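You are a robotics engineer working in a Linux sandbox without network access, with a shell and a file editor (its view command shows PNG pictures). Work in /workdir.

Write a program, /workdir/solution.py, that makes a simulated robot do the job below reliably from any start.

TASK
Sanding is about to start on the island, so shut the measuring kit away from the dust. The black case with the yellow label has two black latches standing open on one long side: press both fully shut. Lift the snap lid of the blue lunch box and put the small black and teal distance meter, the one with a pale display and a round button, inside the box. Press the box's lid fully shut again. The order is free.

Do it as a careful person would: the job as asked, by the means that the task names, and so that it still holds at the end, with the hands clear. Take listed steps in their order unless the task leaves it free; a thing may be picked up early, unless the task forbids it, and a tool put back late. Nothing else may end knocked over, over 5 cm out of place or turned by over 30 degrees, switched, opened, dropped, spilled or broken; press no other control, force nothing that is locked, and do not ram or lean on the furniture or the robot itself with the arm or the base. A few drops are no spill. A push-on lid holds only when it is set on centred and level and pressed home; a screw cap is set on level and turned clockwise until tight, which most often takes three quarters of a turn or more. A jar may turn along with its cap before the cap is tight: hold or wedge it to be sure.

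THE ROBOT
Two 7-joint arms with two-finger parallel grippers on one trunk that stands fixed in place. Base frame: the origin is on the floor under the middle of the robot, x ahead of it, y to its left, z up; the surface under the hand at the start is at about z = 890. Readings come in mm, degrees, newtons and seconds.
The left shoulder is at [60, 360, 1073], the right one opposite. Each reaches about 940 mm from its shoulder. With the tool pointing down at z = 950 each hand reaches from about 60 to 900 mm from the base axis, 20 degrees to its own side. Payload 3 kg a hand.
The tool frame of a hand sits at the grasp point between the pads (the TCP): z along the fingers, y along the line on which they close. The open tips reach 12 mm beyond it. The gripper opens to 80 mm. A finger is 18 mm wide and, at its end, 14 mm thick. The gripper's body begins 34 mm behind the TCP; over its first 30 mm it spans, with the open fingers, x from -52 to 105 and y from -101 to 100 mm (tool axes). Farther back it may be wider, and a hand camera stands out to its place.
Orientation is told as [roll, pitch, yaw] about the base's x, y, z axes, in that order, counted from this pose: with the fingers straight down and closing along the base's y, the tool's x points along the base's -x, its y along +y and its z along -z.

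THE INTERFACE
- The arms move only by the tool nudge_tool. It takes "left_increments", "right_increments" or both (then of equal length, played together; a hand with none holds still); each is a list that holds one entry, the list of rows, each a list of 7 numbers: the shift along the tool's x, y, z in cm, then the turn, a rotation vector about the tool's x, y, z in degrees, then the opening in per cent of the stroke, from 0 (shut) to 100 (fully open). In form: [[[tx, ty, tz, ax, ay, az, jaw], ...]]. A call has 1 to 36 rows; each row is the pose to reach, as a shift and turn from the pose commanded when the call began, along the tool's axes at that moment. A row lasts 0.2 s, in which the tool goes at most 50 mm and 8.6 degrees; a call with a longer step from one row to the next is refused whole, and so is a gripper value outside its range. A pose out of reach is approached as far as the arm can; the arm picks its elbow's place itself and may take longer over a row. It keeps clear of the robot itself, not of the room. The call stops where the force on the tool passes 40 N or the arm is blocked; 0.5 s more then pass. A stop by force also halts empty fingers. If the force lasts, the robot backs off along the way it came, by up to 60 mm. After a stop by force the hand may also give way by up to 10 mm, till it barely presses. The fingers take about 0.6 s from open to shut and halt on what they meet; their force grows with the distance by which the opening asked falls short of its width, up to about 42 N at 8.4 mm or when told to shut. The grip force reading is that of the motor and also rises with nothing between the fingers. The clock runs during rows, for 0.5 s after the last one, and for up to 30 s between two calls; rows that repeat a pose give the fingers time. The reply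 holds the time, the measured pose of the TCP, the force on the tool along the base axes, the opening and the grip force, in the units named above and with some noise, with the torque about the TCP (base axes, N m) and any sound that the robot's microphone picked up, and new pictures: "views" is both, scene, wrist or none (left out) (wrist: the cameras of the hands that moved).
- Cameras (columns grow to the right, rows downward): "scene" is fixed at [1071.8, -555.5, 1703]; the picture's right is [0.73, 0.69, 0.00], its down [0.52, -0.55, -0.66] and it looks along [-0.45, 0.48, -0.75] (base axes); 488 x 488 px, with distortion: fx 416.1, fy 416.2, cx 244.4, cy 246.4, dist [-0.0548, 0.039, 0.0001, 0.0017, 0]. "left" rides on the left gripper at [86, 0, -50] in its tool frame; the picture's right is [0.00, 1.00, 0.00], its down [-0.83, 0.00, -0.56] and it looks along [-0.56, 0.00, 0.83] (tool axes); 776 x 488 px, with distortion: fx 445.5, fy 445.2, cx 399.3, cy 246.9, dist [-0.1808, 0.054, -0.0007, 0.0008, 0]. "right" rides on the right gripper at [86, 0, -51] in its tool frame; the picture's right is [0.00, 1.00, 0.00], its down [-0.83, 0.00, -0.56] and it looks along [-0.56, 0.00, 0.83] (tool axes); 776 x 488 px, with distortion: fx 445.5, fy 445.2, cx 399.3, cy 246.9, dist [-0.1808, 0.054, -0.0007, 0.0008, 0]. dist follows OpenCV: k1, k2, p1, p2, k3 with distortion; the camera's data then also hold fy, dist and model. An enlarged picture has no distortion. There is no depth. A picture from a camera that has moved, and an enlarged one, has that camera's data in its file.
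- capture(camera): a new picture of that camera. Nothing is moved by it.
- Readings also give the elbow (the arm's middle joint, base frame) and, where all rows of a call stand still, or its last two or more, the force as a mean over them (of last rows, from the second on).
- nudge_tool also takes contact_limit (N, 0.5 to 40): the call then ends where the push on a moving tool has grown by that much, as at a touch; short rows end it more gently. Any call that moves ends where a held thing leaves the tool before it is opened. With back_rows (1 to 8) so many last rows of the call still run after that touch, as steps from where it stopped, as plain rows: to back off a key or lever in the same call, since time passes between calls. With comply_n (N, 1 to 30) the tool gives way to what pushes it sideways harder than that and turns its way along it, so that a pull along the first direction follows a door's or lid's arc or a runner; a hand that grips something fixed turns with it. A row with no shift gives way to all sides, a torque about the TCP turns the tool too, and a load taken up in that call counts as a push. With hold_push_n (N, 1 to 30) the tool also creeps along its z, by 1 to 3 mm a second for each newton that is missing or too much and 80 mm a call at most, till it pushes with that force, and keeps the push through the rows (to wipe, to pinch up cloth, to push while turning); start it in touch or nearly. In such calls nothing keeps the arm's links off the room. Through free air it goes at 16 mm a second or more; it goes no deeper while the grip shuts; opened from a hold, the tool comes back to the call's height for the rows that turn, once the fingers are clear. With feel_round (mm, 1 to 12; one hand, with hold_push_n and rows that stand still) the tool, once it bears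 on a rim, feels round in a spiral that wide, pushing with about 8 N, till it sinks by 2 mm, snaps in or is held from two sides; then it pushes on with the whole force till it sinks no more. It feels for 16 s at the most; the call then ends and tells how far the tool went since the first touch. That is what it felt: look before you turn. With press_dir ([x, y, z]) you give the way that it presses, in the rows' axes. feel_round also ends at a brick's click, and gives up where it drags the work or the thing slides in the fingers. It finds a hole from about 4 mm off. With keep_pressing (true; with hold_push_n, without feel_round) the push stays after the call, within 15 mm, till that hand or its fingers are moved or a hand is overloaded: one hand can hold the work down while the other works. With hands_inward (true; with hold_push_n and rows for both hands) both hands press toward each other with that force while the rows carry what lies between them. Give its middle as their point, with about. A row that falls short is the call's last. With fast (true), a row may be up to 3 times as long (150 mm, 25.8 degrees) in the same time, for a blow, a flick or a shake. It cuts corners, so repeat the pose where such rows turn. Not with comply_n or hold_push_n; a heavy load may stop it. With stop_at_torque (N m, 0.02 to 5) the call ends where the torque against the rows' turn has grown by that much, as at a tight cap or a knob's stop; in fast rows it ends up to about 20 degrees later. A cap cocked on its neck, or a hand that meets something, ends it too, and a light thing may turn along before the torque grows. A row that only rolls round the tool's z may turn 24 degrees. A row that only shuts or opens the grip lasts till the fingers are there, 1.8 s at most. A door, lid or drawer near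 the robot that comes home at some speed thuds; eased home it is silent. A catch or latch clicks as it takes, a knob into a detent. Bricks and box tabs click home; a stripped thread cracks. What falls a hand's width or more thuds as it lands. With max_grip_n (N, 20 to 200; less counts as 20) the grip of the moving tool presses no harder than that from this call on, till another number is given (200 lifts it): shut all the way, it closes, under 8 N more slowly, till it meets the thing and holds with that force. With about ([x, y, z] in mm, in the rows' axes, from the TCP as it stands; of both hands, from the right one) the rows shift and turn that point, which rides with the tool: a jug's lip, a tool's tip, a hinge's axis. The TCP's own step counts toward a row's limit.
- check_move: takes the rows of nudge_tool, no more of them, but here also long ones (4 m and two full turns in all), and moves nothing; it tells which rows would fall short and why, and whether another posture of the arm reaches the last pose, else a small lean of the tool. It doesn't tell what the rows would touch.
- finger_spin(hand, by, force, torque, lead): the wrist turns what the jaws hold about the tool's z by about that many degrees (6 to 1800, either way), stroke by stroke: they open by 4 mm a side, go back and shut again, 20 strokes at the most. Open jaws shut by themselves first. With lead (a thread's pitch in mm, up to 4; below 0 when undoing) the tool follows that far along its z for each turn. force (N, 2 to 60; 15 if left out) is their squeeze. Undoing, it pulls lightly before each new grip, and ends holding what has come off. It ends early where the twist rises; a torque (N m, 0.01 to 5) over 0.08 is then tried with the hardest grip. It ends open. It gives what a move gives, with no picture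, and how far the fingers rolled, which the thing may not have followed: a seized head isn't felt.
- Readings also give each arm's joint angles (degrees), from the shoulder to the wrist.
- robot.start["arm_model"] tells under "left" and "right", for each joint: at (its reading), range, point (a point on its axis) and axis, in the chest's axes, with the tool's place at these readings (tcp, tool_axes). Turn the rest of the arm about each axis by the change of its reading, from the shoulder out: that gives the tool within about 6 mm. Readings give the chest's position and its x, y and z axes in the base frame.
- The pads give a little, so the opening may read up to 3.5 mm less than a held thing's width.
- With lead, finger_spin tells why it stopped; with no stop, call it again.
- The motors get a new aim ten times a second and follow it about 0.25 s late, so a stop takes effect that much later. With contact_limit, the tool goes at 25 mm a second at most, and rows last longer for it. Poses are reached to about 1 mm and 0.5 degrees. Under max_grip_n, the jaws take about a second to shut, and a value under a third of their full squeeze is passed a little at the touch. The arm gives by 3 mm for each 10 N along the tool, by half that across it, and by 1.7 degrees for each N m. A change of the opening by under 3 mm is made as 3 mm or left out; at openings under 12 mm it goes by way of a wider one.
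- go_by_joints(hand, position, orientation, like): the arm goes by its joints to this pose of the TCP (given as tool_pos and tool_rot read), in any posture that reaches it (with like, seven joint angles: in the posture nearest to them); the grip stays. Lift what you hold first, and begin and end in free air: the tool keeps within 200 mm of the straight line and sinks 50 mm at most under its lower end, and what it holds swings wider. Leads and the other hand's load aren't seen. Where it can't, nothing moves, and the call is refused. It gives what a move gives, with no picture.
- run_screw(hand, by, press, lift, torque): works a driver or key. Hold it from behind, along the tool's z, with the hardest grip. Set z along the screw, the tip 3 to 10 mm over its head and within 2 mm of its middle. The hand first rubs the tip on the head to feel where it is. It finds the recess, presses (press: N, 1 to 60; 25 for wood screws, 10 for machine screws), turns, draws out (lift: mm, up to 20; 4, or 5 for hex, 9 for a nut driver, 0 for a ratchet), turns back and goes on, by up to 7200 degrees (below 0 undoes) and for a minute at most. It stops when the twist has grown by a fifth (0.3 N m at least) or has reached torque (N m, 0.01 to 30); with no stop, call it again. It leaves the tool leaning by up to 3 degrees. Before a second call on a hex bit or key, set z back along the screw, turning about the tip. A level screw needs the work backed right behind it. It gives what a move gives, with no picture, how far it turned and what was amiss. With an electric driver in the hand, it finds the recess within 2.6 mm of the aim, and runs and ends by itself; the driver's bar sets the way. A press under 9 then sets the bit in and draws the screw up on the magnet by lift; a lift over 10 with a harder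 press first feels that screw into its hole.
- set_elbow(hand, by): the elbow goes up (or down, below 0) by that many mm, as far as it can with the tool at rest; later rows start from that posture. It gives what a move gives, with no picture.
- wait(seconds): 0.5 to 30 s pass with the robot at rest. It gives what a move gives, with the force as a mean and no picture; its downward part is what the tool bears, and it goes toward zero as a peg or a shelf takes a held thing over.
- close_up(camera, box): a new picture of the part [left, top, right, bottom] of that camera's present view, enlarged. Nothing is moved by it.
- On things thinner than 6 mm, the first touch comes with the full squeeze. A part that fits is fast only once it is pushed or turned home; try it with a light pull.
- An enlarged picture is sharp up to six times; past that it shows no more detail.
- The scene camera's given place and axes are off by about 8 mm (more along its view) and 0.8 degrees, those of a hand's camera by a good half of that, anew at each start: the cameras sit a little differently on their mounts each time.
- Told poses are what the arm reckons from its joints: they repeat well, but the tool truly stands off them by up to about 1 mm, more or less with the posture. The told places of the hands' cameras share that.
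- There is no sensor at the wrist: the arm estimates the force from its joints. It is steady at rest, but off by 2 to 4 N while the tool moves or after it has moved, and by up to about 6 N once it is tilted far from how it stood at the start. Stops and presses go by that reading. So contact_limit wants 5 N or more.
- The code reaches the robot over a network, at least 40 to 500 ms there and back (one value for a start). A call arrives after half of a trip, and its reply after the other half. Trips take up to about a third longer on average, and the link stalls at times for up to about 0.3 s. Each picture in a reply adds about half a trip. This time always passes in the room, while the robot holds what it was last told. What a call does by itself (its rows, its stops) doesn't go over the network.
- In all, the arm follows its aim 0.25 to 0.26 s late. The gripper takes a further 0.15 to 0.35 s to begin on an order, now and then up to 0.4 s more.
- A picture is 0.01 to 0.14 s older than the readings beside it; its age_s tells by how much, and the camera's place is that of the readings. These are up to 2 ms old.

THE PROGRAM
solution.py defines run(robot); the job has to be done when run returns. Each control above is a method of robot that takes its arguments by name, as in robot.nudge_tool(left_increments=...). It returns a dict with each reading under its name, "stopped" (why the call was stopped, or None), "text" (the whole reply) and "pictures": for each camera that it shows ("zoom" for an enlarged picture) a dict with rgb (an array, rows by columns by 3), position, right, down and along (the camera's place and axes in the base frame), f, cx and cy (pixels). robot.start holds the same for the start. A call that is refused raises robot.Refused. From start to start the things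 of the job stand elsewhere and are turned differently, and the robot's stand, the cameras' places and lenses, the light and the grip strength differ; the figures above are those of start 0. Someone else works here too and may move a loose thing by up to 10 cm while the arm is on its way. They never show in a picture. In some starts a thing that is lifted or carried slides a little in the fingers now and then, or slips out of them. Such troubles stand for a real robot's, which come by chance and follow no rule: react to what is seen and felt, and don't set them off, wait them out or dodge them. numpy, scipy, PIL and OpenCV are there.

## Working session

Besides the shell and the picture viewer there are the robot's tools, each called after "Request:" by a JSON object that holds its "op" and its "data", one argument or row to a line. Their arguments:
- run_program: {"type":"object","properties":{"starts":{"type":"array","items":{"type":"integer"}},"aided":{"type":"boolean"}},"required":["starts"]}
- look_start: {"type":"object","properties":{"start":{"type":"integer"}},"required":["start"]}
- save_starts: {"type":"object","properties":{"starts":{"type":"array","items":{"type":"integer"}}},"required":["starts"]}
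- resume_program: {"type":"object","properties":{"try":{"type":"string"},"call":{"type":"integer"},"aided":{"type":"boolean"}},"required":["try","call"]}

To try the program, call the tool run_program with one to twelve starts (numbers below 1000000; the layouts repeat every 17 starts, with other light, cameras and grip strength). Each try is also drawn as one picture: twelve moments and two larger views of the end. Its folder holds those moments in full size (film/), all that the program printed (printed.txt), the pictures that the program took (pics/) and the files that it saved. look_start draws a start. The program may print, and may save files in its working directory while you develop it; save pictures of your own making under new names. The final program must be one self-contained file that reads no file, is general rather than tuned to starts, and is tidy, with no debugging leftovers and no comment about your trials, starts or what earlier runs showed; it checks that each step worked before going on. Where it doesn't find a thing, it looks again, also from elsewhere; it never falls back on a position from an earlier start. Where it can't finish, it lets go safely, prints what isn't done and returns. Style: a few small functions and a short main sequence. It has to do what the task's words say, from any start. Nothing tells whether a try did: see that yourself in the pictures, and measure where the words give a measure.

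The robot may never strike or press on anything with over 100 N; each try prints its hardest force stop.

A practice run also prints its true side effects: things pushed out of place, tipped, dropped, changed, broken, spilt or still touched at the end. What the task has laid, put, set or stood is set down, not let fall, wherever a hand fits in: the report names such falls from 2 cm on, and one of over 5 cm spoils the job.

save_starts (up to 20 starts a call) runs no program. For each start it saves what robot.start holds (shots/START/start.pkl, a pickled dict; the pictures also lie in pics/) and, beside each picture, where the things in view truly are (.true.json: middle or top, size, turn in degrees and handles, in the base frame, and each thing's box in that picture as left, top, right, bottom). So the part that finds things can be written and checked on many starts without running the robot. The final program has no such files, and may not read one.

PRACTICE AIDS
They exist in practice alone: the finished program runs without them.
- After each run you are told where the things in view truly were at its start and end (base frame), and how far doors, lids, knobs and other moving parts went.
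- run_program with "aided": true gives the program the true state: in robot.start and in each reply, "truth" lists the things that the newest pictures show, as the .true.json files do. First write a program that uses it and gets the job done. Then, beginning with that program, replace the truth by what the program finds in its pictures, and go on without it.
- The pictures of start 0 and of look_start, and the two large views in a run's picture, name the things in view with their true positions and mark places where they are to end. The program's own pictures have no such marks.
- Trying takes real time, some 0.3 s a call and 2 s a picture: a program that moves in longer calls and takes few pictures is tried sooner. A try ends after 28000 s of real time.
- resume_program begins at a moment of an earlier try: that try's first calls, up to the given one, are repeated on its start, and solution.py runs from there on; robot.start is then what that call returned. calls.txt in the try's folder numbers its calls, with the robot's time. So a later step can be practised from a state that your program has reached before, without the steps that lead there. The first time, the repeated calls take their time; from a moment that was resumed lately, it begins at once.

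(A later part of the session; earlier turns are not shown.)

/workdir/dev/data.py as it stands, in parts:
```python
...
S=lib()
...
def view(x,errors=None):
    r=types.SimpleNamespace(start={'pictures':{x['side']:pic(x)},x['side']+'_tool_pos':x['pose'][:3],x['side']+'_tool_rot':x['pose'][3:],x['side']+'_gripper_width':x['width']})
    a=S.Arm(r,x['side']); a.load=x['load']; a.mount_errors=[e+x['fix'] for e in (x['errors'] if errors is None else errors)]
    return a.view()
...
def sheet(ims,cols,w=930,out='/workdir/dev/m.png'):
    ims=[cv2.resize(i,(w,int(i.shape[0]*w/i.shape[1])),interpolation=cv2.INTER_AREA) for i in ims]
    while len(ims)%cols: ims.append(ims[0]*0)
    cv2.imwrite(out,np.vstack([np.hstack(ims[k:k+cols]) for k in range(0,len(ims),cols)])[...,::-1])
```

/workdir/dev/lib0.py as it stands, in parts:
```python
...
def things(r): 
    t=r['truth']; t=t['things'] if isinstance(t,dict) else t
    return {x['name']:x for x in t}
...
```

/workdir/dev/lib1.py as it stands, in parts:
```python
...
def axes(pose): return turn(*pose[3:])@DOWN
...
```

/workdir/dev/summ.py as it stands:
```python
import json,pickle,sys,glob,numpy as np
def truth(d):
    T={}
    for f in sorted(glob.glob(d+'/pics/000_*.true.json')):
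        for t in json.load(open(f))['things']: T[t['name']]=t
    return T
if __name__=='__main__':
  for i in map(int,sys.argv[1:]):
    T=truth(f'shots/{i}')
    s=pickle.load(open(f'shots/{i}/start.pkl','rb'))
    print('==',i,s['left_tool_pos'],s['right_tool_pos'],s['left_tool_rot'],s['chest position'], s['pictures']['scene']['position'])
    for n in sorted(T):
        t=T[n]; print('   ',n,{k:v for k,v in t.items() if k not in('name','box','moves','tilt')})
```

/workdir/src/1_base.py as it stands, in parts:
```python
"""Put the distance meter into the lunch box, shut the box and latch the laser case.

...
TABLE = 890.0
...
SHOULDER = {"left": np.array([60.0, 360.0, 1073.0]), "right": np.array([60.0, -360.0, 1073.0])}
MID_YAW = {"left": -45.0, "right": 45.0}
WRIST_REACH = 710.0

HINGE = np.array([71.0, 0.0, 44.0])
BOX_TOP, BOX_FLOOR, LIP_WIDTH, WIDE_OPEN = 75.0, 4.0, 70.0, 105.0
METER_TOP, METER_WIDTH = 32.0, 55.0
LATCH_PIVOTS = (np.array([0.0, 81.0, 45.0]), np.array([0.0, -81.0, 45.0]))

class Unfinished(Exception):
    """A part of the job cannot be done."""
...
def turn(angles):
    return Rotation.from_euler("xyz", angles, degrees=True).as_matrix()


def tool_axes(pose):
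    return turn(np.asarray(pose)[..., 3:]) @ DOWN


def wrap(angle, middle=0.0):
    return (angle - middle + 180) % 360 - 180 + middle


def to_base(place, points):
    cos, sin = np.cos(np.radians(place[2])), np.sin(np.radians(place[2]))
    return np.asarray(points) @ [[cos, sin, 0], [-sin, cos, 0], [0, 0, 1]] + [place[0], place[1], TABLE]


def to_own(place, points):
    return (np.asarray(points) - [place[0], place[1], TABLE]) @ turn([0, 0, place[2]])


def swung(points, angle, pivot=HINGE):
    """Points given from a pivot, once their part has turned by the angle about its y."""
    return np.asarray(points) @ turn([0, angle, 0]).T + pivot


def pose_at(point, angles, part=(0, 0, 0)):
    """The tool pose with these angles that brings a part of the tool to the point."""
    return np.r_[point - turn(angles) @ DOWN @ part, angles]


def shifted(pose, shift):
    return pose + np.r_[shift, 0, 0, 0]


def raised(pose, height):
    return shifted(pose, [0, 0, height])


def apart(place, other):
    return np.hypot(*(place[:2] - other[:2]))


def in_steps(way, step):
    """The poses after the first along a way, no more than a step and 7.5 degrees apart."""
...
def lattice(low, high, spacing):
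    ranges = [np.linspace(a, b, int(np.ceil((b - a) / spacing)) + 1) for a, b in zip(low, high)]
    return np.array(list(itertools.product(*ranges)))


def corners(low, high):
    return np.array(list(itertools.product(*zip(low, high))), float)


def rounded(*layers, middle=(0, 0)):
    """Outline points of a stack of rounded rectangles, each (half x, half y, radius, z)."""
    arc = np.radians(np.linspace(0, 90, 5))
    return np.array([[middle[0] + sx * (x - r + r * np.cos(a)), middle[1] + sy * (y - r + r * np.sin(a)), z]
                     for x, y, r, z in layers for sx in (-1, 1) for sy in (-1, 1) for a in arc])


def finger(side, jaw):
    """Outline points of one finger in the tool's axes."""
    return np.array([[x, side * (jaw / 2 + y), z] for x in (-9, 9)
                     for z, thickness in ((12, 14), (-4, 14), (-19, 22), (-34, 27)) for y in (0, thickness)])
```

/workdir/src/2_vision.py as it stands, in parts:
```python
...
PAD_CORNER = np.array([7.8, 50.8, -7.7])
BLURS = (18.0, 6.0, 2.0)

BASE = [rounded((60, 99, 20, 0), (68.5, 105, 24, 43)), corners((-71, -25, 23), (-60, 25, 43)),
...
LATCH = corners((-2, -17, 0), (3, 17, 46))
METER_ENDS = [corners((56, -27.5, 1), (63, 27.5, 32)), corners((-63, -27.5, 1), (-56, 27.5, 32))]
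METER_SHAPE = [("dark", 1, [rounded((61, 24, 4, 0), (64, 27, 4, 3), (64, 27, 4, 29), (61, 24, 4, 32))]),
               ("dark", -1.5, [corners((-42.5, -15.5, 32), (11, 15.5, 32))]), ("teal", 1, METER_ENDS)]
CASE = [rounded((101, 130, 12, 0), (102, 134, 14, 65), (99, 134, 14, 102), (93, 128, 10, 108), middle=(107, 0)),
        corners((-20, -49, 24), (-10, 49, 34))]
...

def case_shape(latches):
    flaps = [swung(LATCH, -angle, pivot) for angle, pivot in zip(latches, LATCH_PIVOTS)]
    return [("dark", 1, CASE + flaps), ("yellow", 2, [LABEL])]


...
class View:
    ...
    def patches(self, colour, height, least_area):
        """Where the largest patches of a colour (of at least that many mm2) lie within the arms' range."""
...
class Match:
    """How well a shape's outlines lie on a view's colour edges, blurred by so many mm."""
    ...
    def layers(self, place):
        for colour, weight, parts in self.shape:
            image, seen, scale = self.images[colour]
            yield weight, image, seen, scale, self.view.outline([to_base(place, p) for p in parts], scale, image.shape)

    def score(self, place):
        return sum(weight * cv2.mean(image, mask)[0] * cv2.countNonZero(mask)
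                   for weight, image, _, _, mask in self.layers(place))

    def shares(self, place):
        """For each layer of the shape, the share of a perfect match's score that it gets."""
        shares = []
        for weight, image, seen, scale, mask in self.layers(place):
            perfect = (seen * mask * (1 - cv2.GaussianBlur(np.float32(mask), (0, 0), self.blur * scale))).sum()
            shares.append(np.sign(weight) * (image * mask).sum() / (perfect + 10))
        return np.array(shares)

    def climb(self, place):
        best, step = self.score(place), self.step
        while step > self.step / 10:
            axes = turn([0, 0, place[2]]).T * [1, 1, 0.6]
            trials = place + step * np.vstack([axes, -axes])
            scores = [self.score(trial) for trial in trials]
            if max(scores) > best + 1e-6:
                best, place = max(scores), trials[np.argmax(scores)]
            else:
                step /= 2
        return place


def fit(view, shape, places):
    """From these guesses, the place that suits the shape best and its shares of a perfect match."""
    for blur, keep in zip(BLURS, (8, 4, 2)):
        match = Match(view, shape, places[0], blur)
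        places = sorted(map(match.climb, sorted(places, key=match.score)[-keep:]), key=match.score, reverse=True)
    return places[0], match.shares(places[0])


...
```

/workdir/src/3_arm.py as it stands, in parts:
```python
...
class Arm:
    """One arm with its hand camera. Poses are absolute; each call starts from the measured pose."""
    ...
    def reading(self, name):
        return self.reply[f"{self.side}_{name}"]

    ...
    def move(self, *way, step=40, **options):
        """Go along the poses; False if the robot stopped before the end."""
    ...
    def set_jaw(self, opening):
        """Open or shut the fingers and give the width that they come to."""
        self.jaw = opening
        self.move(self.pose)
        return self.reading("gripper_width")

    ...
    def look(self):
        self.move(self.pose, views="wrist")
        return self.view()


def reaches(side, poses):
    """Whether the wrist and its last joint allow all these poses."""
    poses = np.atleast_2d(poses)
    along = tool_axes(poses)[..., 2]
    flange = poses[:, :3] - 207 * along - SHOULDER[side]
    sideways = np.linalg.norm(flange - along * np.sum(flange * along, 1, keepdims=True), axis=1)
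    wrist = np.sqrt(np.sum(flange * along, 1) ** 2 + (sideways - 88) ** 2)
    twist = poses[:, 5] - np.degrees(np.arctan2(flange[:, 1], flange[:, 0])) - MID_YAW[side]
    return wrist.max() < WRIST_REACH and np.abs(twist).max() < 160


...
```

View /workdir/dev/m.png

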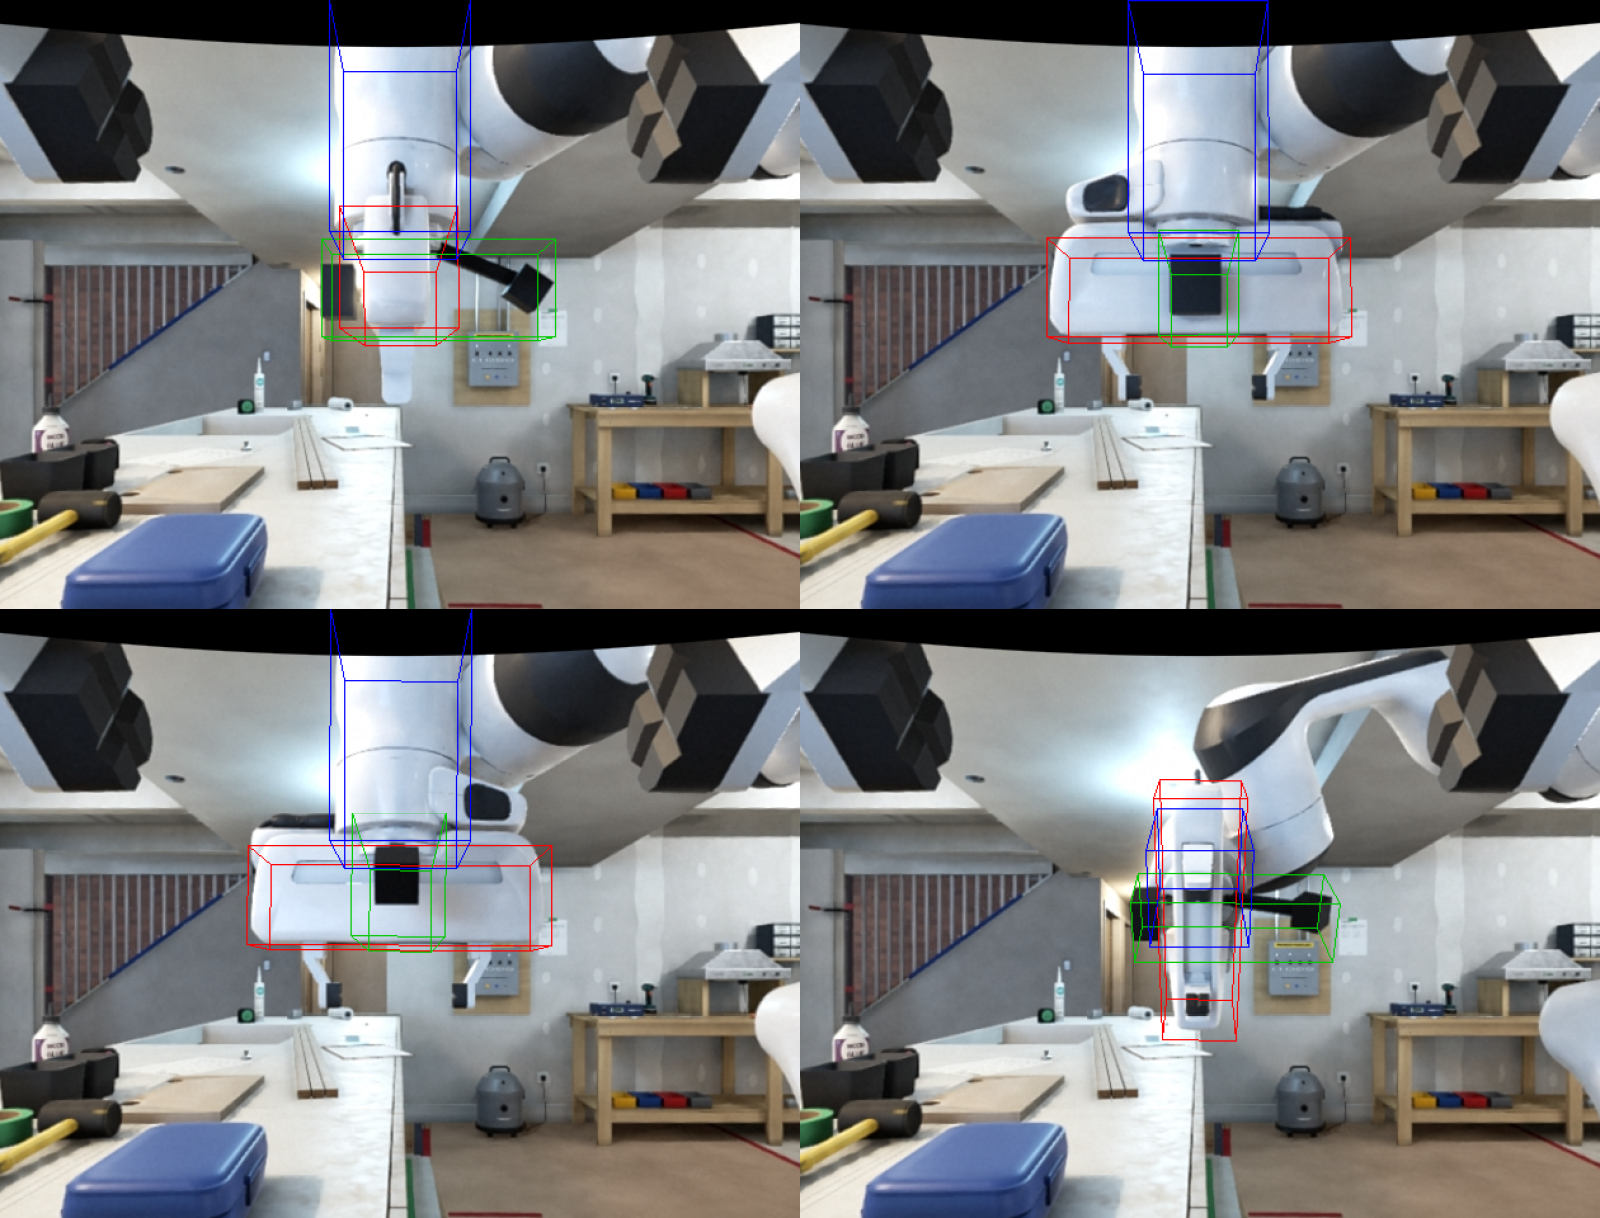

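```bash
cd /workdir && python - <<'E'
s=open('src/2_vision.py').read()
a=s.index("    def shares(self"); b=s.index("    def climb")
s=s[:a]+'''    def quality(self, place):
        """The share of a perfect match's score that the shape's layers get, on average."""
        shares = []
        for weight, image, seen, scale, mask in self.layers(place):
            perfect = (seen * mask * (1 - cv2.GaussianBlur(np.float32(mask), (0, 0), self.blur * scale))).sum()
            shares.append(np.sign(weight) * (image * mask).sum() / (perfect + 10))
        return np.mean(shares)

'''+s[b:]
a=s.index("def fit(")
s=s[:a]+'''class Thing:
    """A thing of the job: how it looks, and its place and state as last seen."""

    def __init__(self, name, shape, states, colour, marks, least_area, least_quality):
        self.name, self.shape, self.states = name, shape, states
        self.colour, self.marks, self.least_area, self.least_quality = colour, marks, least_area, least_quality
        self.place, self.state = None, states[0]

    def fit(self, view, state, places):
        """From these guesses: the best match's score, its quality, its place and the state."""
        for blur, keep in ((18, 8), (6, 4), (2, 2)):
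            match = Match(view, self.shape(state), places[0], blur)
            places = sorted(map(match.climb, sorted(places, key=match.score)[-keep:]), key=match.score, reverse=True)
        return match.score(places[0]) / match.blur ** 2, match.quality(places[0]), places[0], state

    def spot(self, view):
        """Search the whole view, setting the thing's marks on each patch of its colour in turn."""
        guesses = [[np.r_[point[:2] - (turn([0, 0, yaw]) @ mark)[:2], yaw] for mark in self.marks for yaw in range(0, 360, 15)]
                   for point in view.patches(self.colour, self.marks[0][2], self.least_area)]
        fits = [self.fit(view, state, places) for places in guesses for state in self.states]
        fits = [fit for fit in fits if fit[1] > self.least_quality]
        if fits:
            _, _, self.place, self.state = max(fits, key=lambda fit: fit[0])
        return bool(fits)

    def confirm(self, view):
        """Refine the place from a closer view; False if the thing is no longer there."""
        _, quality, place, _ = self.fit(view, self.state, [self.place])
        still = quality > self.least_quality and apart(place, self.place) < 12 and abs(place[2] - self.place[2]) < 6
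        if still:
            self.place = place
        return still


'''
s=s.replace('BLURS = (18.0, 6.0, 2.0)\n','')
s=s.replace('''METER_ENDS = [corners((56, -27.5, 1), (63, 27.5, 32)), corners((-63, -27.5, 1), (-56, 27.5, 32))]
METER_SHAPE = [("dark", 1, [rounded((61, 24, 4, 0), (64, 27, 4, 3), (64, 27, 4, 29), (61, 24, 4, 32))]),
               ("dark", -1.5, [corners((-42.5, -15.5, 32), (11, 15.5, 32))]), ("teal", 1, METER_ENDS)]
''','''METER = rounded((61, 24, 4, 0), (64, 27, 4, 3), (64, 27, 4, 29), (61, 24, 4, 32))
BUMPERS = [corners((56, -27.5, 1), (63, 27.5, 32)), corners((-63, -27.5, 1), (-56, 27.5, 32))]
DISPLAY = corners((-42.5, -15.5, 32), (11, 15.5, 32))
''')
s=s.replace('''def case_shape''','''def meter_shape(_):
    return [("dark", 1, [METER]), ("dark", -1.5, [DISPLAY]), ("teal", 1, BUMPERS)]


def case_shape''')
open('src/2_vision.py','w').write(s)
s=open('src/3_arm.py').read()
s=s[:s.index("def reaches")]
open('src/3_arm.py','w').write(s)
s=open('src/1_base.py').read()
s=s.replace('''WRIST_REACH = 710.0
''','''PARK = {"left": np.array([500.0, 400, 1250, 0, 0, 0]), "right": np.array([500.0, -400, 1250, 0, 0, 0])}
WRIST_REACH, WRIST_TWIST = 710.0, 158.0
CRUISE, TOUCH = TABLE + 245, 10
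''').replace('''BOX_TOP, BOX_FLOOR, LIP_WIDTH, WIDE_OPEN = 75.0, 4.0, 70.0, 105.0
METER_TOP, METER_WIDTH = 32.0, 55.0
''','''BOX_TOP, BOX_FLOOR, LIP_WIDTH, METER_TOP, GRIP_HEIGHT = 75.0, 4.0, 70.0, 32.0, 24.0
SHUT, LID_OPEN, LATCH_OPEN = 0, 105, 70
''')
open('src/1_base.py','w').write(s)
E
cat > src/4_plan.py <<'E'
# ---------------------------------------------------------------- planning

HAND = np.vstack([lattice((-25, -101, -110), (25, 101, -34), 17), lattice((-53, -17, -95), (105, 17, -51), 17),
                  lattice((-47, -47, -250), (47, 47, -110), 32)])


def block(place, low, high, angle=0, pivot=(0, 0, 0)):
    return to_base(place, pivot), turn([0, angle, place[2]]), low, high


def box_blocks(place, lid=SHUT):
    return [block(place, (-72, -104, 0), (72, 104, 44)), block(place, (-142, -104, 0), (0, 104, 31), lid, HINGE)]


def meter_blocks(place):
    return [block(place, (-63, -27, 0), (63, 27, 40))]


def case_blocks(place):
    return [block(place, (3, -134, 0), (212, 134, 110)), block(place, (-45, -100, 20), (3, 100, 65))]


def filled(blocks):
    return np.vstack([origin + lattice(low, high, 25) @ axes.T for origin, axes, low, high in blocks])


def gap(points, blocks):
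    """The least distance of the points from the blocks."""
    own = [((points - origin) @ axes, low, high) for origin, axes, low, high in blocks]
    return min(np.linalg.norm(spots - np.clip(spots, low, high), axis=-1).min() for spots, low, high in own)


def overreach(side, poses):
    """By how much each pose is too far for the wrist (mm), and twisted too far for it (degrees)."""
    along = tool_axes(poses)[..., 2]
    flange = poses[..., :3] - 207 * along - SHOULDER[side]
    height = np.sum(flange * along, -1)
    sideways = np.linalg.norm(flange - along * height[..., None], axis=-1)
    twist = poses[..., 5] - np.degrees(np.arctan2(flange[..., 1], flange[..., 0])) - MID_YAW[side]
    return np.hypot(height, sideways - 88) - WRIST_REACH, np.abs(twist) - WRIST_TWIST


def within_reach(side, poses):
    """The poses, drawn in toward the shoulder as far as they must be."""
    poses = np.array(poses)
    inward = SHOULDER[side][:2] - poses[..., :2]
    inward /= np.linalg.norm(inward, axis=-1, keepdims=True)
    for _ in range(4):
        poses[..., :2] += inward * np.maximum(overreach(side, poses)[0], 0)[..., None]
    return poses


def ascent(side, pose):
    """The way from a pose up to cruising height."""
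    return within_reach(side, in_steps([pose, raised(pose, max(0, CRUISE - pose[2]))], 30))


def hand_points(poses, jaw=80, load=None):
    own = np.vstack([HAND, finger(-1, jaw), finger(1, jaw)] + ([] if load is None else [load]))
    return poses[:, None, :3] + own @ tool_axes(poses).transpose(0, 2, 1)


def feasible(side, poses, blocks, margin=0, **hand):
    """Whether the arm reaches the poses and keeps clear of the blocks, from above and back."""
    poses = np.array(poses)
    too_far, twisted = overreach(side, poses)
    if too_far.max() > -margin or twisted.max() > 0:
        return False
    return gap(hand_points(np.vstack([poses, ascent(side, poses[0]), ascent(side, poses[-1])]), **hand), blocks) > 8 + margin


def azimuth(side, point):
    return np.degrees(np.arctan2(point[1] - SHOULDER[side][1], point[0] - SHOULDER[side][0]))


def right_yaw(yaw):
    return wrap(yaw, MID_YAW["right"])


def lip_pose(box, sense, lid=SHUT, out=15):
    """The pads beside the two ends of the lip, so far out from it. The sense picks the camera's side."""
    lean = lid - np.interp(lid, [5, 65], [20, 98])
    angles = [0, sense * lean, right_yaw(box[2] + 90 - 90 * sense)]
    return pose_at(to_base(box, swung([-144 - out, 0, 6], lid)), angles, [-6 * sense, 0, 9])


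def lifting_way(box, sense):
    """The held lip's arc, till the lid is past its balance."""
    return [lip_pose(box, sense, lid, 0) for lid in range(0, 83, 2)]


def shutting_way(box, sense):
    """With the lid's edge between the open fingers, one pulls it over its balance and one lets it down."""
    angles = [-35 * sense, 0, right_yaw(box[2] + 90 * sense)]

    def pose(lid, spot, pad):
        return pose_at(to_base(box, swung(spot, lid)), angles, [0, 40 * pad * sense, -2])

    astride = pose(LID_OPEN, [-135, 0, 40], -1)
    return [shifted(astride, -45 * tool_axes(astride)[:, 2]), astride,
            *(pose(lid, [-135, 0, 28], -1) for lid in range(LID_OPEN, 62, -3)),
            *(pose(lid, [-146, 0, 0], 1) for lid in range(43, 9, -3)), pose(10, [-171, 0, 0], 1)]


def box_pose(box, sense, spot):
    """The upright hand at a spot of the box, its fingers closing across the box."""
    return np.r_[to_base(box, spot), 0, 0, right_yaw(box[2] + 90 * sense)]


def grip_pose(meter, sense, offset):
    return np.r_[to_base(meter, [offset, 0, GRIP_HEIGHT]), 0, 0, right_yaw(meter[2] + 90 - 90 * sense)]


def slide_pose(place, spot, pitch, yaw):
    """The fingertips on a spot of a thing's top."""
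    return pose_at(to_base(place, spot), [0, pitch, yaw], [9 * (pitch < 0), 0, 12])


def latch_pose(case, pivot, yaw, angle=100, out=25):
    """The shut fingertips on the arc of a latch's outer face, so far out from it."""
    spot = swung([0, 0, 31], -angle, pivot) - [out, 0, 0]
    return pose_at(to_base(case, spot), [0, -30, wrap(case[2] + yaw, MID_YAW["left"])], [-9, 0, 12])


def lifting_senses(box, blocks, margin=0):
    return [sense for sense in (1, -1) if feasible("right", [lip_pose(box, sense), *lifting_way(box, sense)[::4]], blocks, margin)]


def filling_senses(box, blocks, margin=0):
    """The ways round in which the hand can both lay the meter in and shut the lid."""
    senses = sorted((1, -1), key=lambda sense: abs(right_yaw(box[2] + 90 * sense) - MID_YAW["right"]))
    return [sense for sense in senses
            if feasible("right", [box_pose(box, sense, [-6, 0, height]) for height in (GRIP_HEIGHT, 100)], blocks, margin)
            and feasible("right", shutting_way(box, sense)[::3], blocks, margin)]


def grips(meter, blocks, margin=0):
    senses = sorted((1, -1), key=lambda sense: abs(grip_pose(meter, sense, 0)[5] - MID_YAW["right"]))
    return [(sense, offset) for offset in (0, -20, 20) for sense in senses
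            if feasible("right", [grip_pose(meter, sense, offset)], blocks, margin)]


def box_suits(box, case, margin):
    """Whether the box can be opened, filled and shut at this place."""
    return (lifting_senses(box, case, margin) and filling_senses(box, case, margin)
            and gap(filled(box_blocks(box, 50) + box_blocks(box, LID_OPEN)), case) > 3 + margin)


def meter_suits(meter, box, case, margin):
    """Whether the meter is out of the way of the lid's lifting, and can then be gripped."""
    opened = box_blocks(box, LID_OPEN)
    return (gap(filled(meter_blocks(meter)), opened) > 3 + margin and grips(meter, opened + case, margin)
            and lifting_senses(box, meter_blocks(meter) + case, margin))


def swept(blocks, shift):
    """Points of the blocks along a straight slide, but for its very beginning."""
    length = np.linalg.norm(shift)
    return filled(blocks) + np.linspace(min(1, 20 / max(length, 1)), 1, 6)[:, None, None] * shift


def least_shift(place, suits):
    """No shift if the place suits; else the shortest one to a place that suits with a margin, or None."""
    if suits(np.zeros(3), 0):
        return np.zeros(3)
    for shift in sorted(lattice((-210, -210, 0), (210, 210, 0), 15), key=np.linalg.norm):
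        x, y, _ = place + shift
        if min(place[0], 600) <= x <= max(place[0], 790) and y >= min(place[1], -420) and suits(shift, 12):
            return shift
    return None


def low_way(start, goal, blocks, load):
    """The shortest level way past the blocks with one corner at most, or None."""
    vias = [np.r_[spot, 0, 0, yaw] for spot in lattice((580, -480, goal[2]), (800, 120, goal[2]), 55) for yaw in (start[5], goal[5])]
    for via in [goal] + sorted(vias, key=lambda via: apart(start, via) + apart(via, goal)):
        way = in_steps([start, via, goal], 20)
        if np.max(overreach("right", way)) <= 0 and gap(hand_points(way, 55, load), blocks) > 8:
            return way
    return None


E
cat > src/5_steps.py <<'E'
# ---------------------------------------------------------------- the steps

class Bench:
    """The two arms and what is known of the three things."""

    def __init__(self, robot):
        self.left, self.right = Arm(robot, "left"), Arm(robot, "right")
        self.box = Thing("lunch box", box_shape, (SHUT, LID_OPEN), "blue", [(0, 0, 60)], 3000, 0.3)
        self.meter = Thing("distance meter", meter_shape, (None,), "teal", [(58, 0, 25), (-58, 0, 25)], 40, 0.12)
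        self.case = Thing("case", case_shape, list(itertools.product((LATCH_OPEN, SHUT), repeat=2)),
                          "yellow", [(47, 54, 107)], 600, 0.25)
        self.box_shift = np.zeros(3)
        self.case.spot(self.left.view())
        view = self.right.view()
        self.box.spot(view)
        self.meter.spot(view)


def travel(arm, goal):
    """Rise, cross over everything and come down to the goal, the last part by feel; False at a touch."""
    goal = within_reach(arm.side, goal)
    up, down = ascent(arm.side, arm.pose), np.vstack([ascent(arm.side, goal)[::-1], goal])
    high = down[:, 2] > TABLE + 150
    across = within_reach(arm.side, in_steps([up[-1], down[0]], 40))
    return arm.move(*up, *across, *down[high]) and arm.move(*down[~high], contact_limit=TOUCH)


def viewpoint(arm, thing, attempt):
    """A pose whose camera looks down on the thing; it varies with the attempt."""
    place, toward = thing.place, azimuth(arm.side, thing.place)
    if thing.shape is box_shape:
        yaw = wrap(2 * place[2] + 180, 2 * toward + 40) / 2
        aside = 69 * np.sign(wrap(yaw - toward)) * (-1) ** (attempt // 2)
        behind = [-170, aside, 0]
    elif thing.shape is case_shape:
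        yaw, behind = wrap(place[2], MID_YAW[arm.side]), [-100, 40 * (0, 1, -1)[attempt % 3], 0]
    else:
        yaw, behind = toward + (0, 90, -60)[attempt // 2 % 3], [-110, 0, 0]
    camera = np.r_[place[:2], CRUISE + 50] + turn([0, 0, yaw]) @ behind
    return pose_at(camera, [0, 0, yaw], [86, 0, -50])


def find(arm, thing):
    """Locate a thing from right above it; where it is not seen, search from several lookouts."""
    outward = np.sign(SHOULDER[arm.side][1])
    lookouts = itertools.cycle([(560, 220), (560, 0), (430, 150), (560, 430), (680, 250), (430, 400)])
    seen = thing.place is not None
    for attempt in range(12):
        expected = thing.place if seen else None
        if seen:
            travel(arm, viewpoint(arm, thing, attempt))
        else:
            x, y = next(lookouts)
            travel(arm, np.array([x, outward * y, TABLE + 340, 0, 0, 0]))
        seen = thing.spot(arm.look())
        if seen and expected is not None and apart(expected, thing.place) < 25:
            return
    raise Unfinished(f"the {thing.name} was not found")


def close_in(arm, thing, aim, heights):
    """Come down over aim(place), looking from each height; False if the thing has been moved."""
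    arm.jaw = 80
    for index, height in enumerate(heights):
        pose = within_reach(arm.side, raised(aim(thing.place), height))
        arrived = arm.move(pose, contact_limit=TOUCH) if index else travel(arm, pose)
        if not (arrived and thing.confirm(arm.look())):
            return False
    return True


def slide(bench, thing, shift):
    """Slide the shut box or the meter by the fingertips on its top; False if the hand has no room."""
    arm, box, case = bench.right, bench.box, case_blocks(bench.case.place)
    if thing is box:
        spot, jaw, blocks = [0, 0, BOX_TOP], 80, case
    else:
        spot, jaw, blocks = [-18, 0, METER_TOP], 0, case + box_blocks(box.place, box.state)
    toward = azimuth("right", thing.place)
    leans = [(pitch, toward + yaw) for yaw in (0, 30, -30, 60, -60, 90, -90, 120, 150, 180) for pitch in (-25, 0)]
    leans = [lean for lean in leans if feasible(
        "right", [slide_pose(thing.place + share * shift, spot, *lean) for share in (0, 0.5, 1)], blocks, jaw=jaw)]
    if not leans:
        return False
    if close_in(arm, thing, lambda place: slide_pose(place, spot, *leans[0]), (100, 40)):
        arm.set_jaw(jaw)
        touch = slide_pose(thing.place, spot, *leans[0])
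        arm.move(raised(touch, 10), contact_limit=TOUCH)
        if not arm.move(raised(touch, -10), step=2, contact_limit=6) and abs(arm.pose[2] - touch[2]) < 8:
            down = tool_axes(arm.pose).T @ [0, 0, -1]
            arm.move(shifted(arm.pose, shift * (1 + 4 / np.linalg.norm(shift))), step=6, hold_push_n=6, press_dir=down.tolist())
            thing.place = thing.place + shift
            bench.box_shift += shift * (thing is box)
    return True


def make_room(bench):
    """Slide the meter or the box to where the hand can work on both; False if neither has to move."""
    box, meter, case = bench.box.place, bench.meter.place, case_blocks(bench.case.place)
    standing = box_blocks(box, bench.box.state)
    box_shift = least_shift(box, lambda shift, margin: (
        box_suits(box + shift, case, margin) and (not margin or gap(swept(standing, shift), case) > 0)))
    if box_shift is None:
        raise Unfinished("there is no place where the hand can work on the lunch box")
    meter_shift = least_shift(meter, lambda shift, margin: (
        gap(swept(box_blocks(box), box_shift), meter_blocks(meter + shift)) > margin
        and (not margin or gap(swept(meter_blocks(meter), shift), standing + case) > 0)
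        and meter_suits(meter + shift, box + box_shift, case, margin)))
    if meter_shift is not None and not meter_shift.any() and not box_shift.any():
        return False
    if meter_shift is not None and meter_shift.any() and slide(bench, bench.meter, meter_shift):
        return True
    if bench.box.state == LID_OPEN:
        shut_lid(bench)
    elif not (box_shift.any() and slide(bench, bench.box, box_shift)):
        raise Unfinished("the hand has no room to take the distance meter")
    return True


def lift_lid(bench):
    """Take the lip by its two ends and swing the lid over its balance."""
    arm, box = bench.right, bench.box
    sense = lifting_senses(box.place, case_blocks(bench.case.place) + meter_blocks(bench.meter.place))[0]
    if not close_in(arm, box, lambda place: lip_pose(place, sense), (80, 0)):
        return
    arm.move(lip_pose(box.place, sense), lip_pose(box.place, sense, out=-3), step=3, contact_limit=TOUCH)
    if arm.set_jaw(LIP_WIDTH - 2) > LIP_WIDTH - 1:
        box.place[:2] = to_base(box.place, [3, 0, 0])[:2]
        arm.move(*lifting_way(box.place, sense))
    arm.set_jaw(80)
    arm.move(shifted(arm.pose, -30 * tool_axes(arm.pose)[:, 2]), step=10)


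def set_down(arm, pose):
    """Lower the meter by feel and let go, unless it meets something well above the pose."""
    arm.move(raised(pose, 8), contact_limit=TOUCH) and arm.move(raised(pose, -6), step=2, contact_limit=6)
    if arm.pose[2] > pose[2] + 25 and arm.reading("gripper_width") > 20:
        return False
    arm.set_jaw(66)
    arm.load = None
    arm.move(raised(arm.pose, 45), step=10)
    return True


def carry(bench, goal):
    """Take the meter to the goal, low over the island where there is a way."""
    arm = bench.right
    blocks = box_blocks(bench.box.place, LID_OPEN) + case_blocks(bench.case.place)
    lifted = within_reach("right", np.r_[arm.pose[:2], goal[2], arm.pose[3:]])
    way = low_way(lifted, goal, blocks, arm.load)
    return travel(arm, goal) if way is None else arm.move(lifted, *way, step=20)


def put_meter_in(bench):
    arm, box, meter, case = bench.right, bench.box, bench.meter, case_blocks(bench.case.place)
    sense, offset = grips(meter.place, box_blocks(box.place, LID_OPEN) + case)[0]
    facing = filling_senses(box.place, case)[0]
    if not close_in(arm, meter, lambda place: grip_pose(place, sense, offset), (100, 38)):
        return
    grip = grip_pose(meter.place, sense, offset)
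    if not arm.move(raised(grip, 30), grip, contact_limit=TOUCH) or arm.set_jaw(0) < 25:
        arm.set_jaw(80)
        return
    arm.load = (filled(meter_blocks(meter.place)) - grip[:3]) @ tool_axes(grip)
    if carry(bench, box_pose(box.place, facing, [-25, 0, GRIP_HEIGHT + 60])):
        box.confirm(arm.look())
        arm.move(box_pose(box.place, facing, [-6, 0, GRIP_HEIGHT + 50]), contact_limit=TOUCH)
        if set_down(arm, box_pose(box.place, facing, [-6, 0, GRIP_HEIGHT + BOX_FLOOR])):
            meter.place = np.r_[arm.pose[:2], box.place[2] + 90]
    if arm.load is not None and arm.reading("gripper_width") > 20:
        carry(bench, raised(grip, 60))
        set_down(arm, grip)
    arm.load = None
    arm.set_jaw(80)


def shut_lid(bench):
    """Ease the open lid down and press it home; True if it clicked and lies flat."""
    arm, box, case = bench.right, bench.box, case_blocks(bench.case.place)
    senses = filling_senses(box.place, case)
    if not senses:
        raise Unfinished("the hand cannot get at the lunch box's lid")
    if box.state == LID_OPEN:
        arm.clicked, arm.jaw = False, 80
        outside, astride, *way, free = shutting_way(box.place, senses[0])
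        if not (travel(arm, outside) and arm.move(astride, contact_limit=TOUCH) and arm.move(*way) and arm.move(free, step=2)):
            return False
        find(arm, box)
    press = box_pose(box.place, senses[0], [-45, 0, BOX_TOP + 12])
    arm.jaw = 0
    if box.state != SHUT or not travel(arm, raised(press, 20)):
        return False
    touched = not arm.move(raised(press, -10), step=2, contact_limit=15)
    flat = touched and arm.pose[2] < press[2] + 2.5
    arm.move(raised(press, 40))
    arm.set_jaw(80)
    return flat and arm.clicked


def press_latch(bench, pivot):
    """Swing a latch up and push it on, little by little, till it clicks."""
    arm, case = bench.left, bench.case
    blocks = box_blocks(bench.box.place, bench.box.state) if bench.box.place is not None else []
    yaws = [yaw for yaw in (0, -20, 20, -35, 35)
            if feasible("left", [latch_pose(case.place, pivot, yaw), latch_pose(case.place, pivot, yaw, SHUT, 0)], blocks, jaw=0)]
    if not yaws:
        raise Unfinished("the hand cannot get at a latch of the case")
    if not close_in(arm, case, lambda place: latch_pose(place, pivot, yaws[0]), (160, 80)):
        return False
    arm.set_jaw(0)
    arm.clicked = False
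    if arm.move(latch_pose(case.place, pivot, yaws[0]), contact_limit=TOUCH):
        arm.move(*(latch_pose(case.place, pivot, yaws[0], angle, 0) for angle in range(100, 19, -10)), step=5)
        for out in range(6, -11, -2):
            if arm.clicked or not arm.move(latch_pose(case.place, pivot, yaws[0], SHUT, out), step=2):
                break
        arm.move(latch_pose(case.place, pivot, yaws[0], SHUT, 40), step=15)
    arm.set_jaw(80)
    return arm.clicked


# ---------------------------------------------------------------- the job

def stow_meter(bench):
    for _ in range(12):
        find(bench.right, bench.box)
        find(bench.right, bench.meter)
        if np.all(np.abs(to_own(bench.box.place, [*bench.meter.place[:2], 0])[:2]) < (50, 85)):
            return
        if not make_room(bench):
            (put_meter_in if bench.box.state == LID_OPEN else lift_lid)(bench)
    raise Unfinished("the distance meter is not in the lunch box")


def shut_box(bench):
    for _ in range(4):
        shut = shut_lid(bench)
        find(bench.right, bench.box)
        if shut and bench.box.state == SHUT:
            return
    raise Unfinished("the lunch box's lid is not pressed shut")


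def return_box(bench):
    """Undo the sliding of the box, where it went far."""
    for _ in range(3):
        if np.linalg.norm(bench.box_shift) < 25:
            return
        slide(bench, bench.box, -bench.box_shift)
        find(bench.right, bench.box)
    raise Unfinished("the lunch box is not back in its place")


def shut_latches(bench):
    find(bench.left, bench.case)
    for index, pivot in enumerate(LATCH_PIVOTS):
        clicked = False
        for _ in range(4):
            clicked |= press_latch(bench, pivot)
            find(bench.left, bench.case)
            if clicked and bench.case.state[index] == SHUT:
                break
        else:
            print(f"Not done: the case's {('left', 'right')[index]} latch is not shut")


def pack_box(bench):
    find(bench.left, bench.case)
    travel(bench.left, PARK["left"])
    stow_meter(bench)
    shut_box(bench)
    return_box(bench)


def run(robot):
    bench = Bench(robot)
    for part, arm in ((pack_box, bench.right), (shut_latches, bench.left)):
        try:
            part(bench)
        except (Unfinished, robot.Refused) as trouble:
            print(f"Not done ({part.__name__.replace('_', ' ')}): {trouble}")
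        arm.set_jaw(80)
        travel(arm, PARK[arm.side])
E
python - <<'E'
s=open('/workdir/src/4_plan.py').read()
s=s.replace("    return min(np.linalg.norm(spots - np.clip(spots, low, high), axis=-1).min() for spots, low, high in own)","    return min((np.linalg.norm(spots - np.clip(spots, low, high), axis=-1).min() for spots, low, high in own), default=np.inf)")
open('/workdir/src/4_plan.py','w').write(s)
E
cat > dev/plan.py <<'E'
from data import *
from summ import truth
import time
def layout(i):
    T=truth(f'/workdir/shots/{i}'); b=T['lunch box']; m=T['distance meter']; l=T['laser case right latch']['pivot']
    return np.array([*b['centre'][:2],S.wrap(b['yaw']+90)]),np.array([*m['centre'][:2],m['yaw']]),np.array([l[0],l[1]+81,0.])
def plan(box,meter,c,lid=0):
    case=S.case_blocks(c); standing=S.box_blocks(box,lid)
    bs=S.least_shift(box,lambda shift,margin:(S.box_suits(box+shift,case,margin) and (not margin or S.gap(S.swept(standing,shift),case)>0)))
    if bs is None: return None,None
    ms=S.least_shift(meter,lambda shift,margin:(S.gap(S.swept(S.box_blocks(box),bs),S.meter_blocks(meter+shift))>margin and (not margin or S.gap(S.swept(S.meter_blocks(meter),shift),standing+case)>0) and S.meter_suits(meter+shift,box+bs,case,margin)))
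    return bs,ms
if __name__=='__main__':
  for i in range(17):
    box,meter,c=layout(i); t=time.time(); bs,ms=plan(box,meter,c); case=S.case_blocks(c)
    b,m=box+bs,meter+ms; bl=S.box_blocks(b,105)+case
    g=S.grips(m,bl); f=S.filling_senses(b,case); gp=S.grip_pose(m,*g[0]); load=(S.filled(S.meter_blocks(m))-gp[:3])@S.tool_axes(gp)
    w=S.low_way(S.within_reach('right',S.raised(gp,60)),S.box_pose(b,f[0],[-25,0,84]),bl,load)
    ly=[[y for y in(0,-20,20,-35,35) if S.feasible('left',[S.latch_pose(c,p,y),S.latch_pose(c,p,y,0,0)],S.box_blocks(box),jaw=0)][:1] for p in S.LATCH_PIVOTS]
    print(i,'box',bs[:2],'meter',ms[:2],'lift',S.lifting_senses(b,case+S.meter_blocks(m)),'fill',f,'grip',g[0],len(g),'low',None if w is None else len(w),'latch',ly,round(time.time()-t,1))
E
cd dev && python plan.py
```

```text
0 box [0. 0.] meter [0. 0.] lift [1, -1] fill [1, -1] grip (1, 0) 3 low 13 latch [[0], [0]] 0.1
1 box [0. 0.] meter [0. 0.] lift [-1] fill [1, -1] grip (1, 0) 6 low 17 latch [[0], [0]] 0.1
2 box [0. 0.] meter [0. 0.] lift [1, -1] fill [1, -1] grip (1, 0) 3 low 16 latch [[0], [0]] 0.1
3 box [0. 0.] meter [0. 0.] lift [1, -1] fill [1, -1] grip (-1, 0) 6 low 15 latch [[0], [0]] 0.1
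4 box [0. 0.] meter [-150.   30.] lift [1, -1] fill [1, -1] grip (1, 0) 6 low 15 latch [[0], [0]] 1.9
5 box [0. 0.] meter [  0. -60.] lift [1, -1] fill [1] grip (1, 0) 6 low 11 latch [[0], [0]] 0.4
6 box [0. 0.] meter [0. 0.] lift [1] fill [-1, 1] grip (1, -20) 2 low 18 latch [[0], [0]] 0.2
7 box [0. 0.] meter [0. 0.] lift [1] fill [-1, 1] grip (1, 0) 3 low 14 latch [[0], [0]] 0.1
8 box [0. 0.] meter [0. 0.] lift [1, -1] fill [-1, 1] grip (-1, 0) 5 low None latch [[0], [0]] 0.6
9 box [0. 0.] meter [0. 0.] lift [1, -1] fill [1, -1] grip (1, 0) 6 low 24 latch [[0], [0]] 0.2
10 box [0. 0.] meter [0. 0.] lift [1] fill [1, -1] grip (-1, 0) 5 low 16 latch [[0], [0]] 0.1Traceback (most recent call last):
  File "/workdir/dev/plan.py", line 16, in <module>
    b,m=box+bs,meter+ms; bl=S.box_blocks(b,105)+case
               ~~~~~^~~
TypeError: unsupported operand type(s) for +: 'float' and 'NoneType'
```

```bash
cd /workdir && python - <<'E'
s=open('src/4_plan.py').read()
s=s.replace('''    opened = box_blocks(box, LID_OPEN)
    return (gap(filled(meter_blocks(meter)), opened) > 3 + margin and grips(meter, opened + case, margin)
            and lifting_senses(box, meter_blocks(meter) + case, margin))''','''    opened = box_blocks(box, LID_OPEN)
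    return (gap(filled(meter_blocks(meter)), opened) > 3 + margin and grips(meter, opened + case, margin)
            and lifting_senses(box, meter_blocks(meter, margin) + case))''')
s=s.replace('''def meter_blocks(place):
    return [block(place, (-63, -27, 0), (63, 27, 40))]''','''def meter_blocks(place, margin=0):
    return [block(place, (-63 - margin, -27 - margin, 0), (63 + margin, 27 + margin, 40))]''')
open('src/4_plan.py','w').write(s)
E
cd dev && python plan.py | tail -7
cat > plan2.py <<'E'
from plan import *
from multiprocessing import Pool
def one(k):
    rng=np.random.default_rng(k); box,meter,c=layout(k%17); which=rng.integers(3)
    while True:
        a=rng.uniform(0,7); d=np.r_[rng.uniform(40,100)*np.array([np.cos(a),np.sin(a)]),rng.uniform(-15,15)]
        P=[box.copy(),meter.copy(),c.copy()]; P[which]+=d
        B=[S.box_blocks(P[0]),S.meter_blocks(P[1]),S.case_blocks(P[2])]
        if all(S.gap(S.filled(B[which]),B[j])>8 for j in range(3) if j!=which) and P[1][0]>535: break
    t=time.time(); bs,ms=plan(*P); out=[k%17,('box','meter','case')[which],d.round().tolist(),None if bs is None else bs[:2].tolist(),None if ms is None else ms[:2].tolist()]
    ok=bs is not None and ms is not None; case=S.case_blocks(P[2])
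    for place,shift,spot,jaw,blocks in((P[0],bs,[0,0,75],80,case),(P[1],ms,[-18,0,32],0,case+S.box_blocks(P[0]))):
        if shift is not None and shift.any():
            tw=S.azimuth('right',place)
            L=[(p,y) for y in(0,30,-30,60,-60,90,-90,120,150,180) for p in(-25,0) if S.feasible('right',[S.slide_pose(place+s*shift,spot,p,tw+y) for s in(0,.5,1)],blocks,jaw=jaw)]
            out.append(L[:1]); ok&=bool(L)
    ly=[[y for y in(0,-20,20,-35,35) if S.feasible('left',[S.latch_pose(P[2],p,y),S.latch_pose(P[2],p,y,0,0)],S.box_blocks(P[0]),jaw=0)][:1] for p in S.LATCH_PIVOTS]
    return ok and all(ly),out+[ly,round(time.time()-t,1)]
R=Pool(2).map(one,range(340))
print('fail',sum(not r[0] for r in R),'box slid',sum(bool(r[1][3] and any(r[1][3])) for r in R),'meter slid',sum(bool(r[1][4] and any(r[1][4])) for r in R),'tmax',max(r[1][-1] for r in R))
for ok,o in R:
    if not ok: print(o)
E
OMP_NUM_THREADS=1 OPENBLAS_NUM_THREADS=1 python plan2.py
```

```text
8 box [0. 0.] meter [0. 0.] lift [1, -1] fill [-1, 1] grip (-1, 0) 5 low None latch [[0], [0]] 0.6
9 box [0. 0.] meter [0. 0.] lift [1, -1] fill [1, -1] grip (1, 0) 6 low 24 latch [[0], [0]] 0.2
10 box [0. 0.] meter [0. 0.] lift [1] fill [1, -1] grip (-1, 0) 5 low 16 latch [[0], [0]] 0.1
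11 box [0. 0.] meter [-45.   0.] lift [1, -1] fill [1] grip (-1, 0) 4 low 11 latch [[0], [0]] 0.4
12 box [0. 0.] meter [0. 0.] lift [1, -1] fill [1] grip (-1, 0) 3 low 15 latch [[0], [0]] 0.1
13 box [0. 0.] meter [0. 0.] lift [1, -1] fill [1] grip (-1, 0) 6 low 16 latch [[0], [0]] 0.1
14 box [0. 0.] meter [0. 0.] lift [1, -1] fill [-1, 1] grip (1, 0) 3 low None latch [[0], [0]] 0.5
fail 8 box slid 13 meter slid 71 tmax 2.0
[4, 'case', [-89.0, -42.0, -13.0], [0.0, 0.0], None, [[0], [0]], 1.1]
[15, 'case', [-67.0, 5.0, 12.0], [0.0, 0.0], None, [[0], [0]], 0.8]
[4, 'case', [53.0, -65.0, -14.0], [0.0, 0.0], [-135.0, 45.0], [], [[0], [0]], 0.7]
[15, 'case', [-67.0, -28.0, 8.0], [0.0, 0.0], None, [[0], [0]], 0.4]
[15, 'meter', [-29.0, -53.0, -12.0], [0.0, 0.0], None, [[0], [0]], 1.1]
[4, 'case', [3.0, -52.0, 1.0], [0.0, 0.0], None, [[0], [0]], 1.2]
[4, 'case', [-99.0, 11.0, -8.0], [0.0, 0.0], None, [[0], [0]], 1.7]
[15, 'meter', [69.0, 5.0, 7.0], [0.0, 0.0], None, [[0], [0]], 0.4]Traceback (most recent call last):
  File "/workdir/dev/plan.py", line 16, in <module>
    b,m=box+bs,meter+ms; bl=S.box_blocks(b,105)+case
               ~~~~~^~~
TypeError: unsupported operand type(s) for +: 'float' and 'NoneType'
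```

```bash
cd /workdir/dev && cat > t4.py <<'E'
from plan import *
ims=[]
for i in(15,4,6,11):
    box,meter,c=layout(i); case=S.case_blocks(c); op=S.box_blocks(box,105)
    img=np.full((800,500,3),255,np.uint8); px=lambda p:np.int32(np.c_[p[...,0].ravel()-450,250-p[...,1].ravel()])
    for b in op+case+S.meter_blocks(meter): cv2.polylines(img,[cv2.convexHull(px(S.filled([b])))],True,(0,0,0),1)
    for sh in S.lattice((-210,-210,0),(210,210,0),15):
        m=meter+sh
        a=bool(S.meter_suits(m,box,case,12)); a0=a or bool(S.meter_suits(m,box,case,5)); sw=S.gap(S.swept(S.meter_blocks(meter),sh),S.box_blocks(box)+case)>0
        cv2.circle(img,tuple(px(m)[0]),4 if sw else 2,(0,160,0) if a else (255,160,0) if a0 else (255,0,0),-1)
    print(i,[[round(S.gap(S.hand_points(S.ascent('right',S.grip_pose(meter,s,o))-[0,0,25,0,0,0]),op+case)) for o in(-35,-20,0,20,35)] for s in(1,-1)])
    ims.append(img)
sheet(ims,4,450)
E
python t4.py
```

```text
15 [[0, 0, 0, 0, 0], [0, 0, 0, 0, 0]]
4 [[0, 0, 0, 0, 0], [0, 0, 0, 0, 0]]
6 [[27, 14, 0, 0, 0], [27, 14, 0, 0, 0]]
11 [[0, 2, 2, 6, 10], [0, 2, 2, 6, 10]]
```

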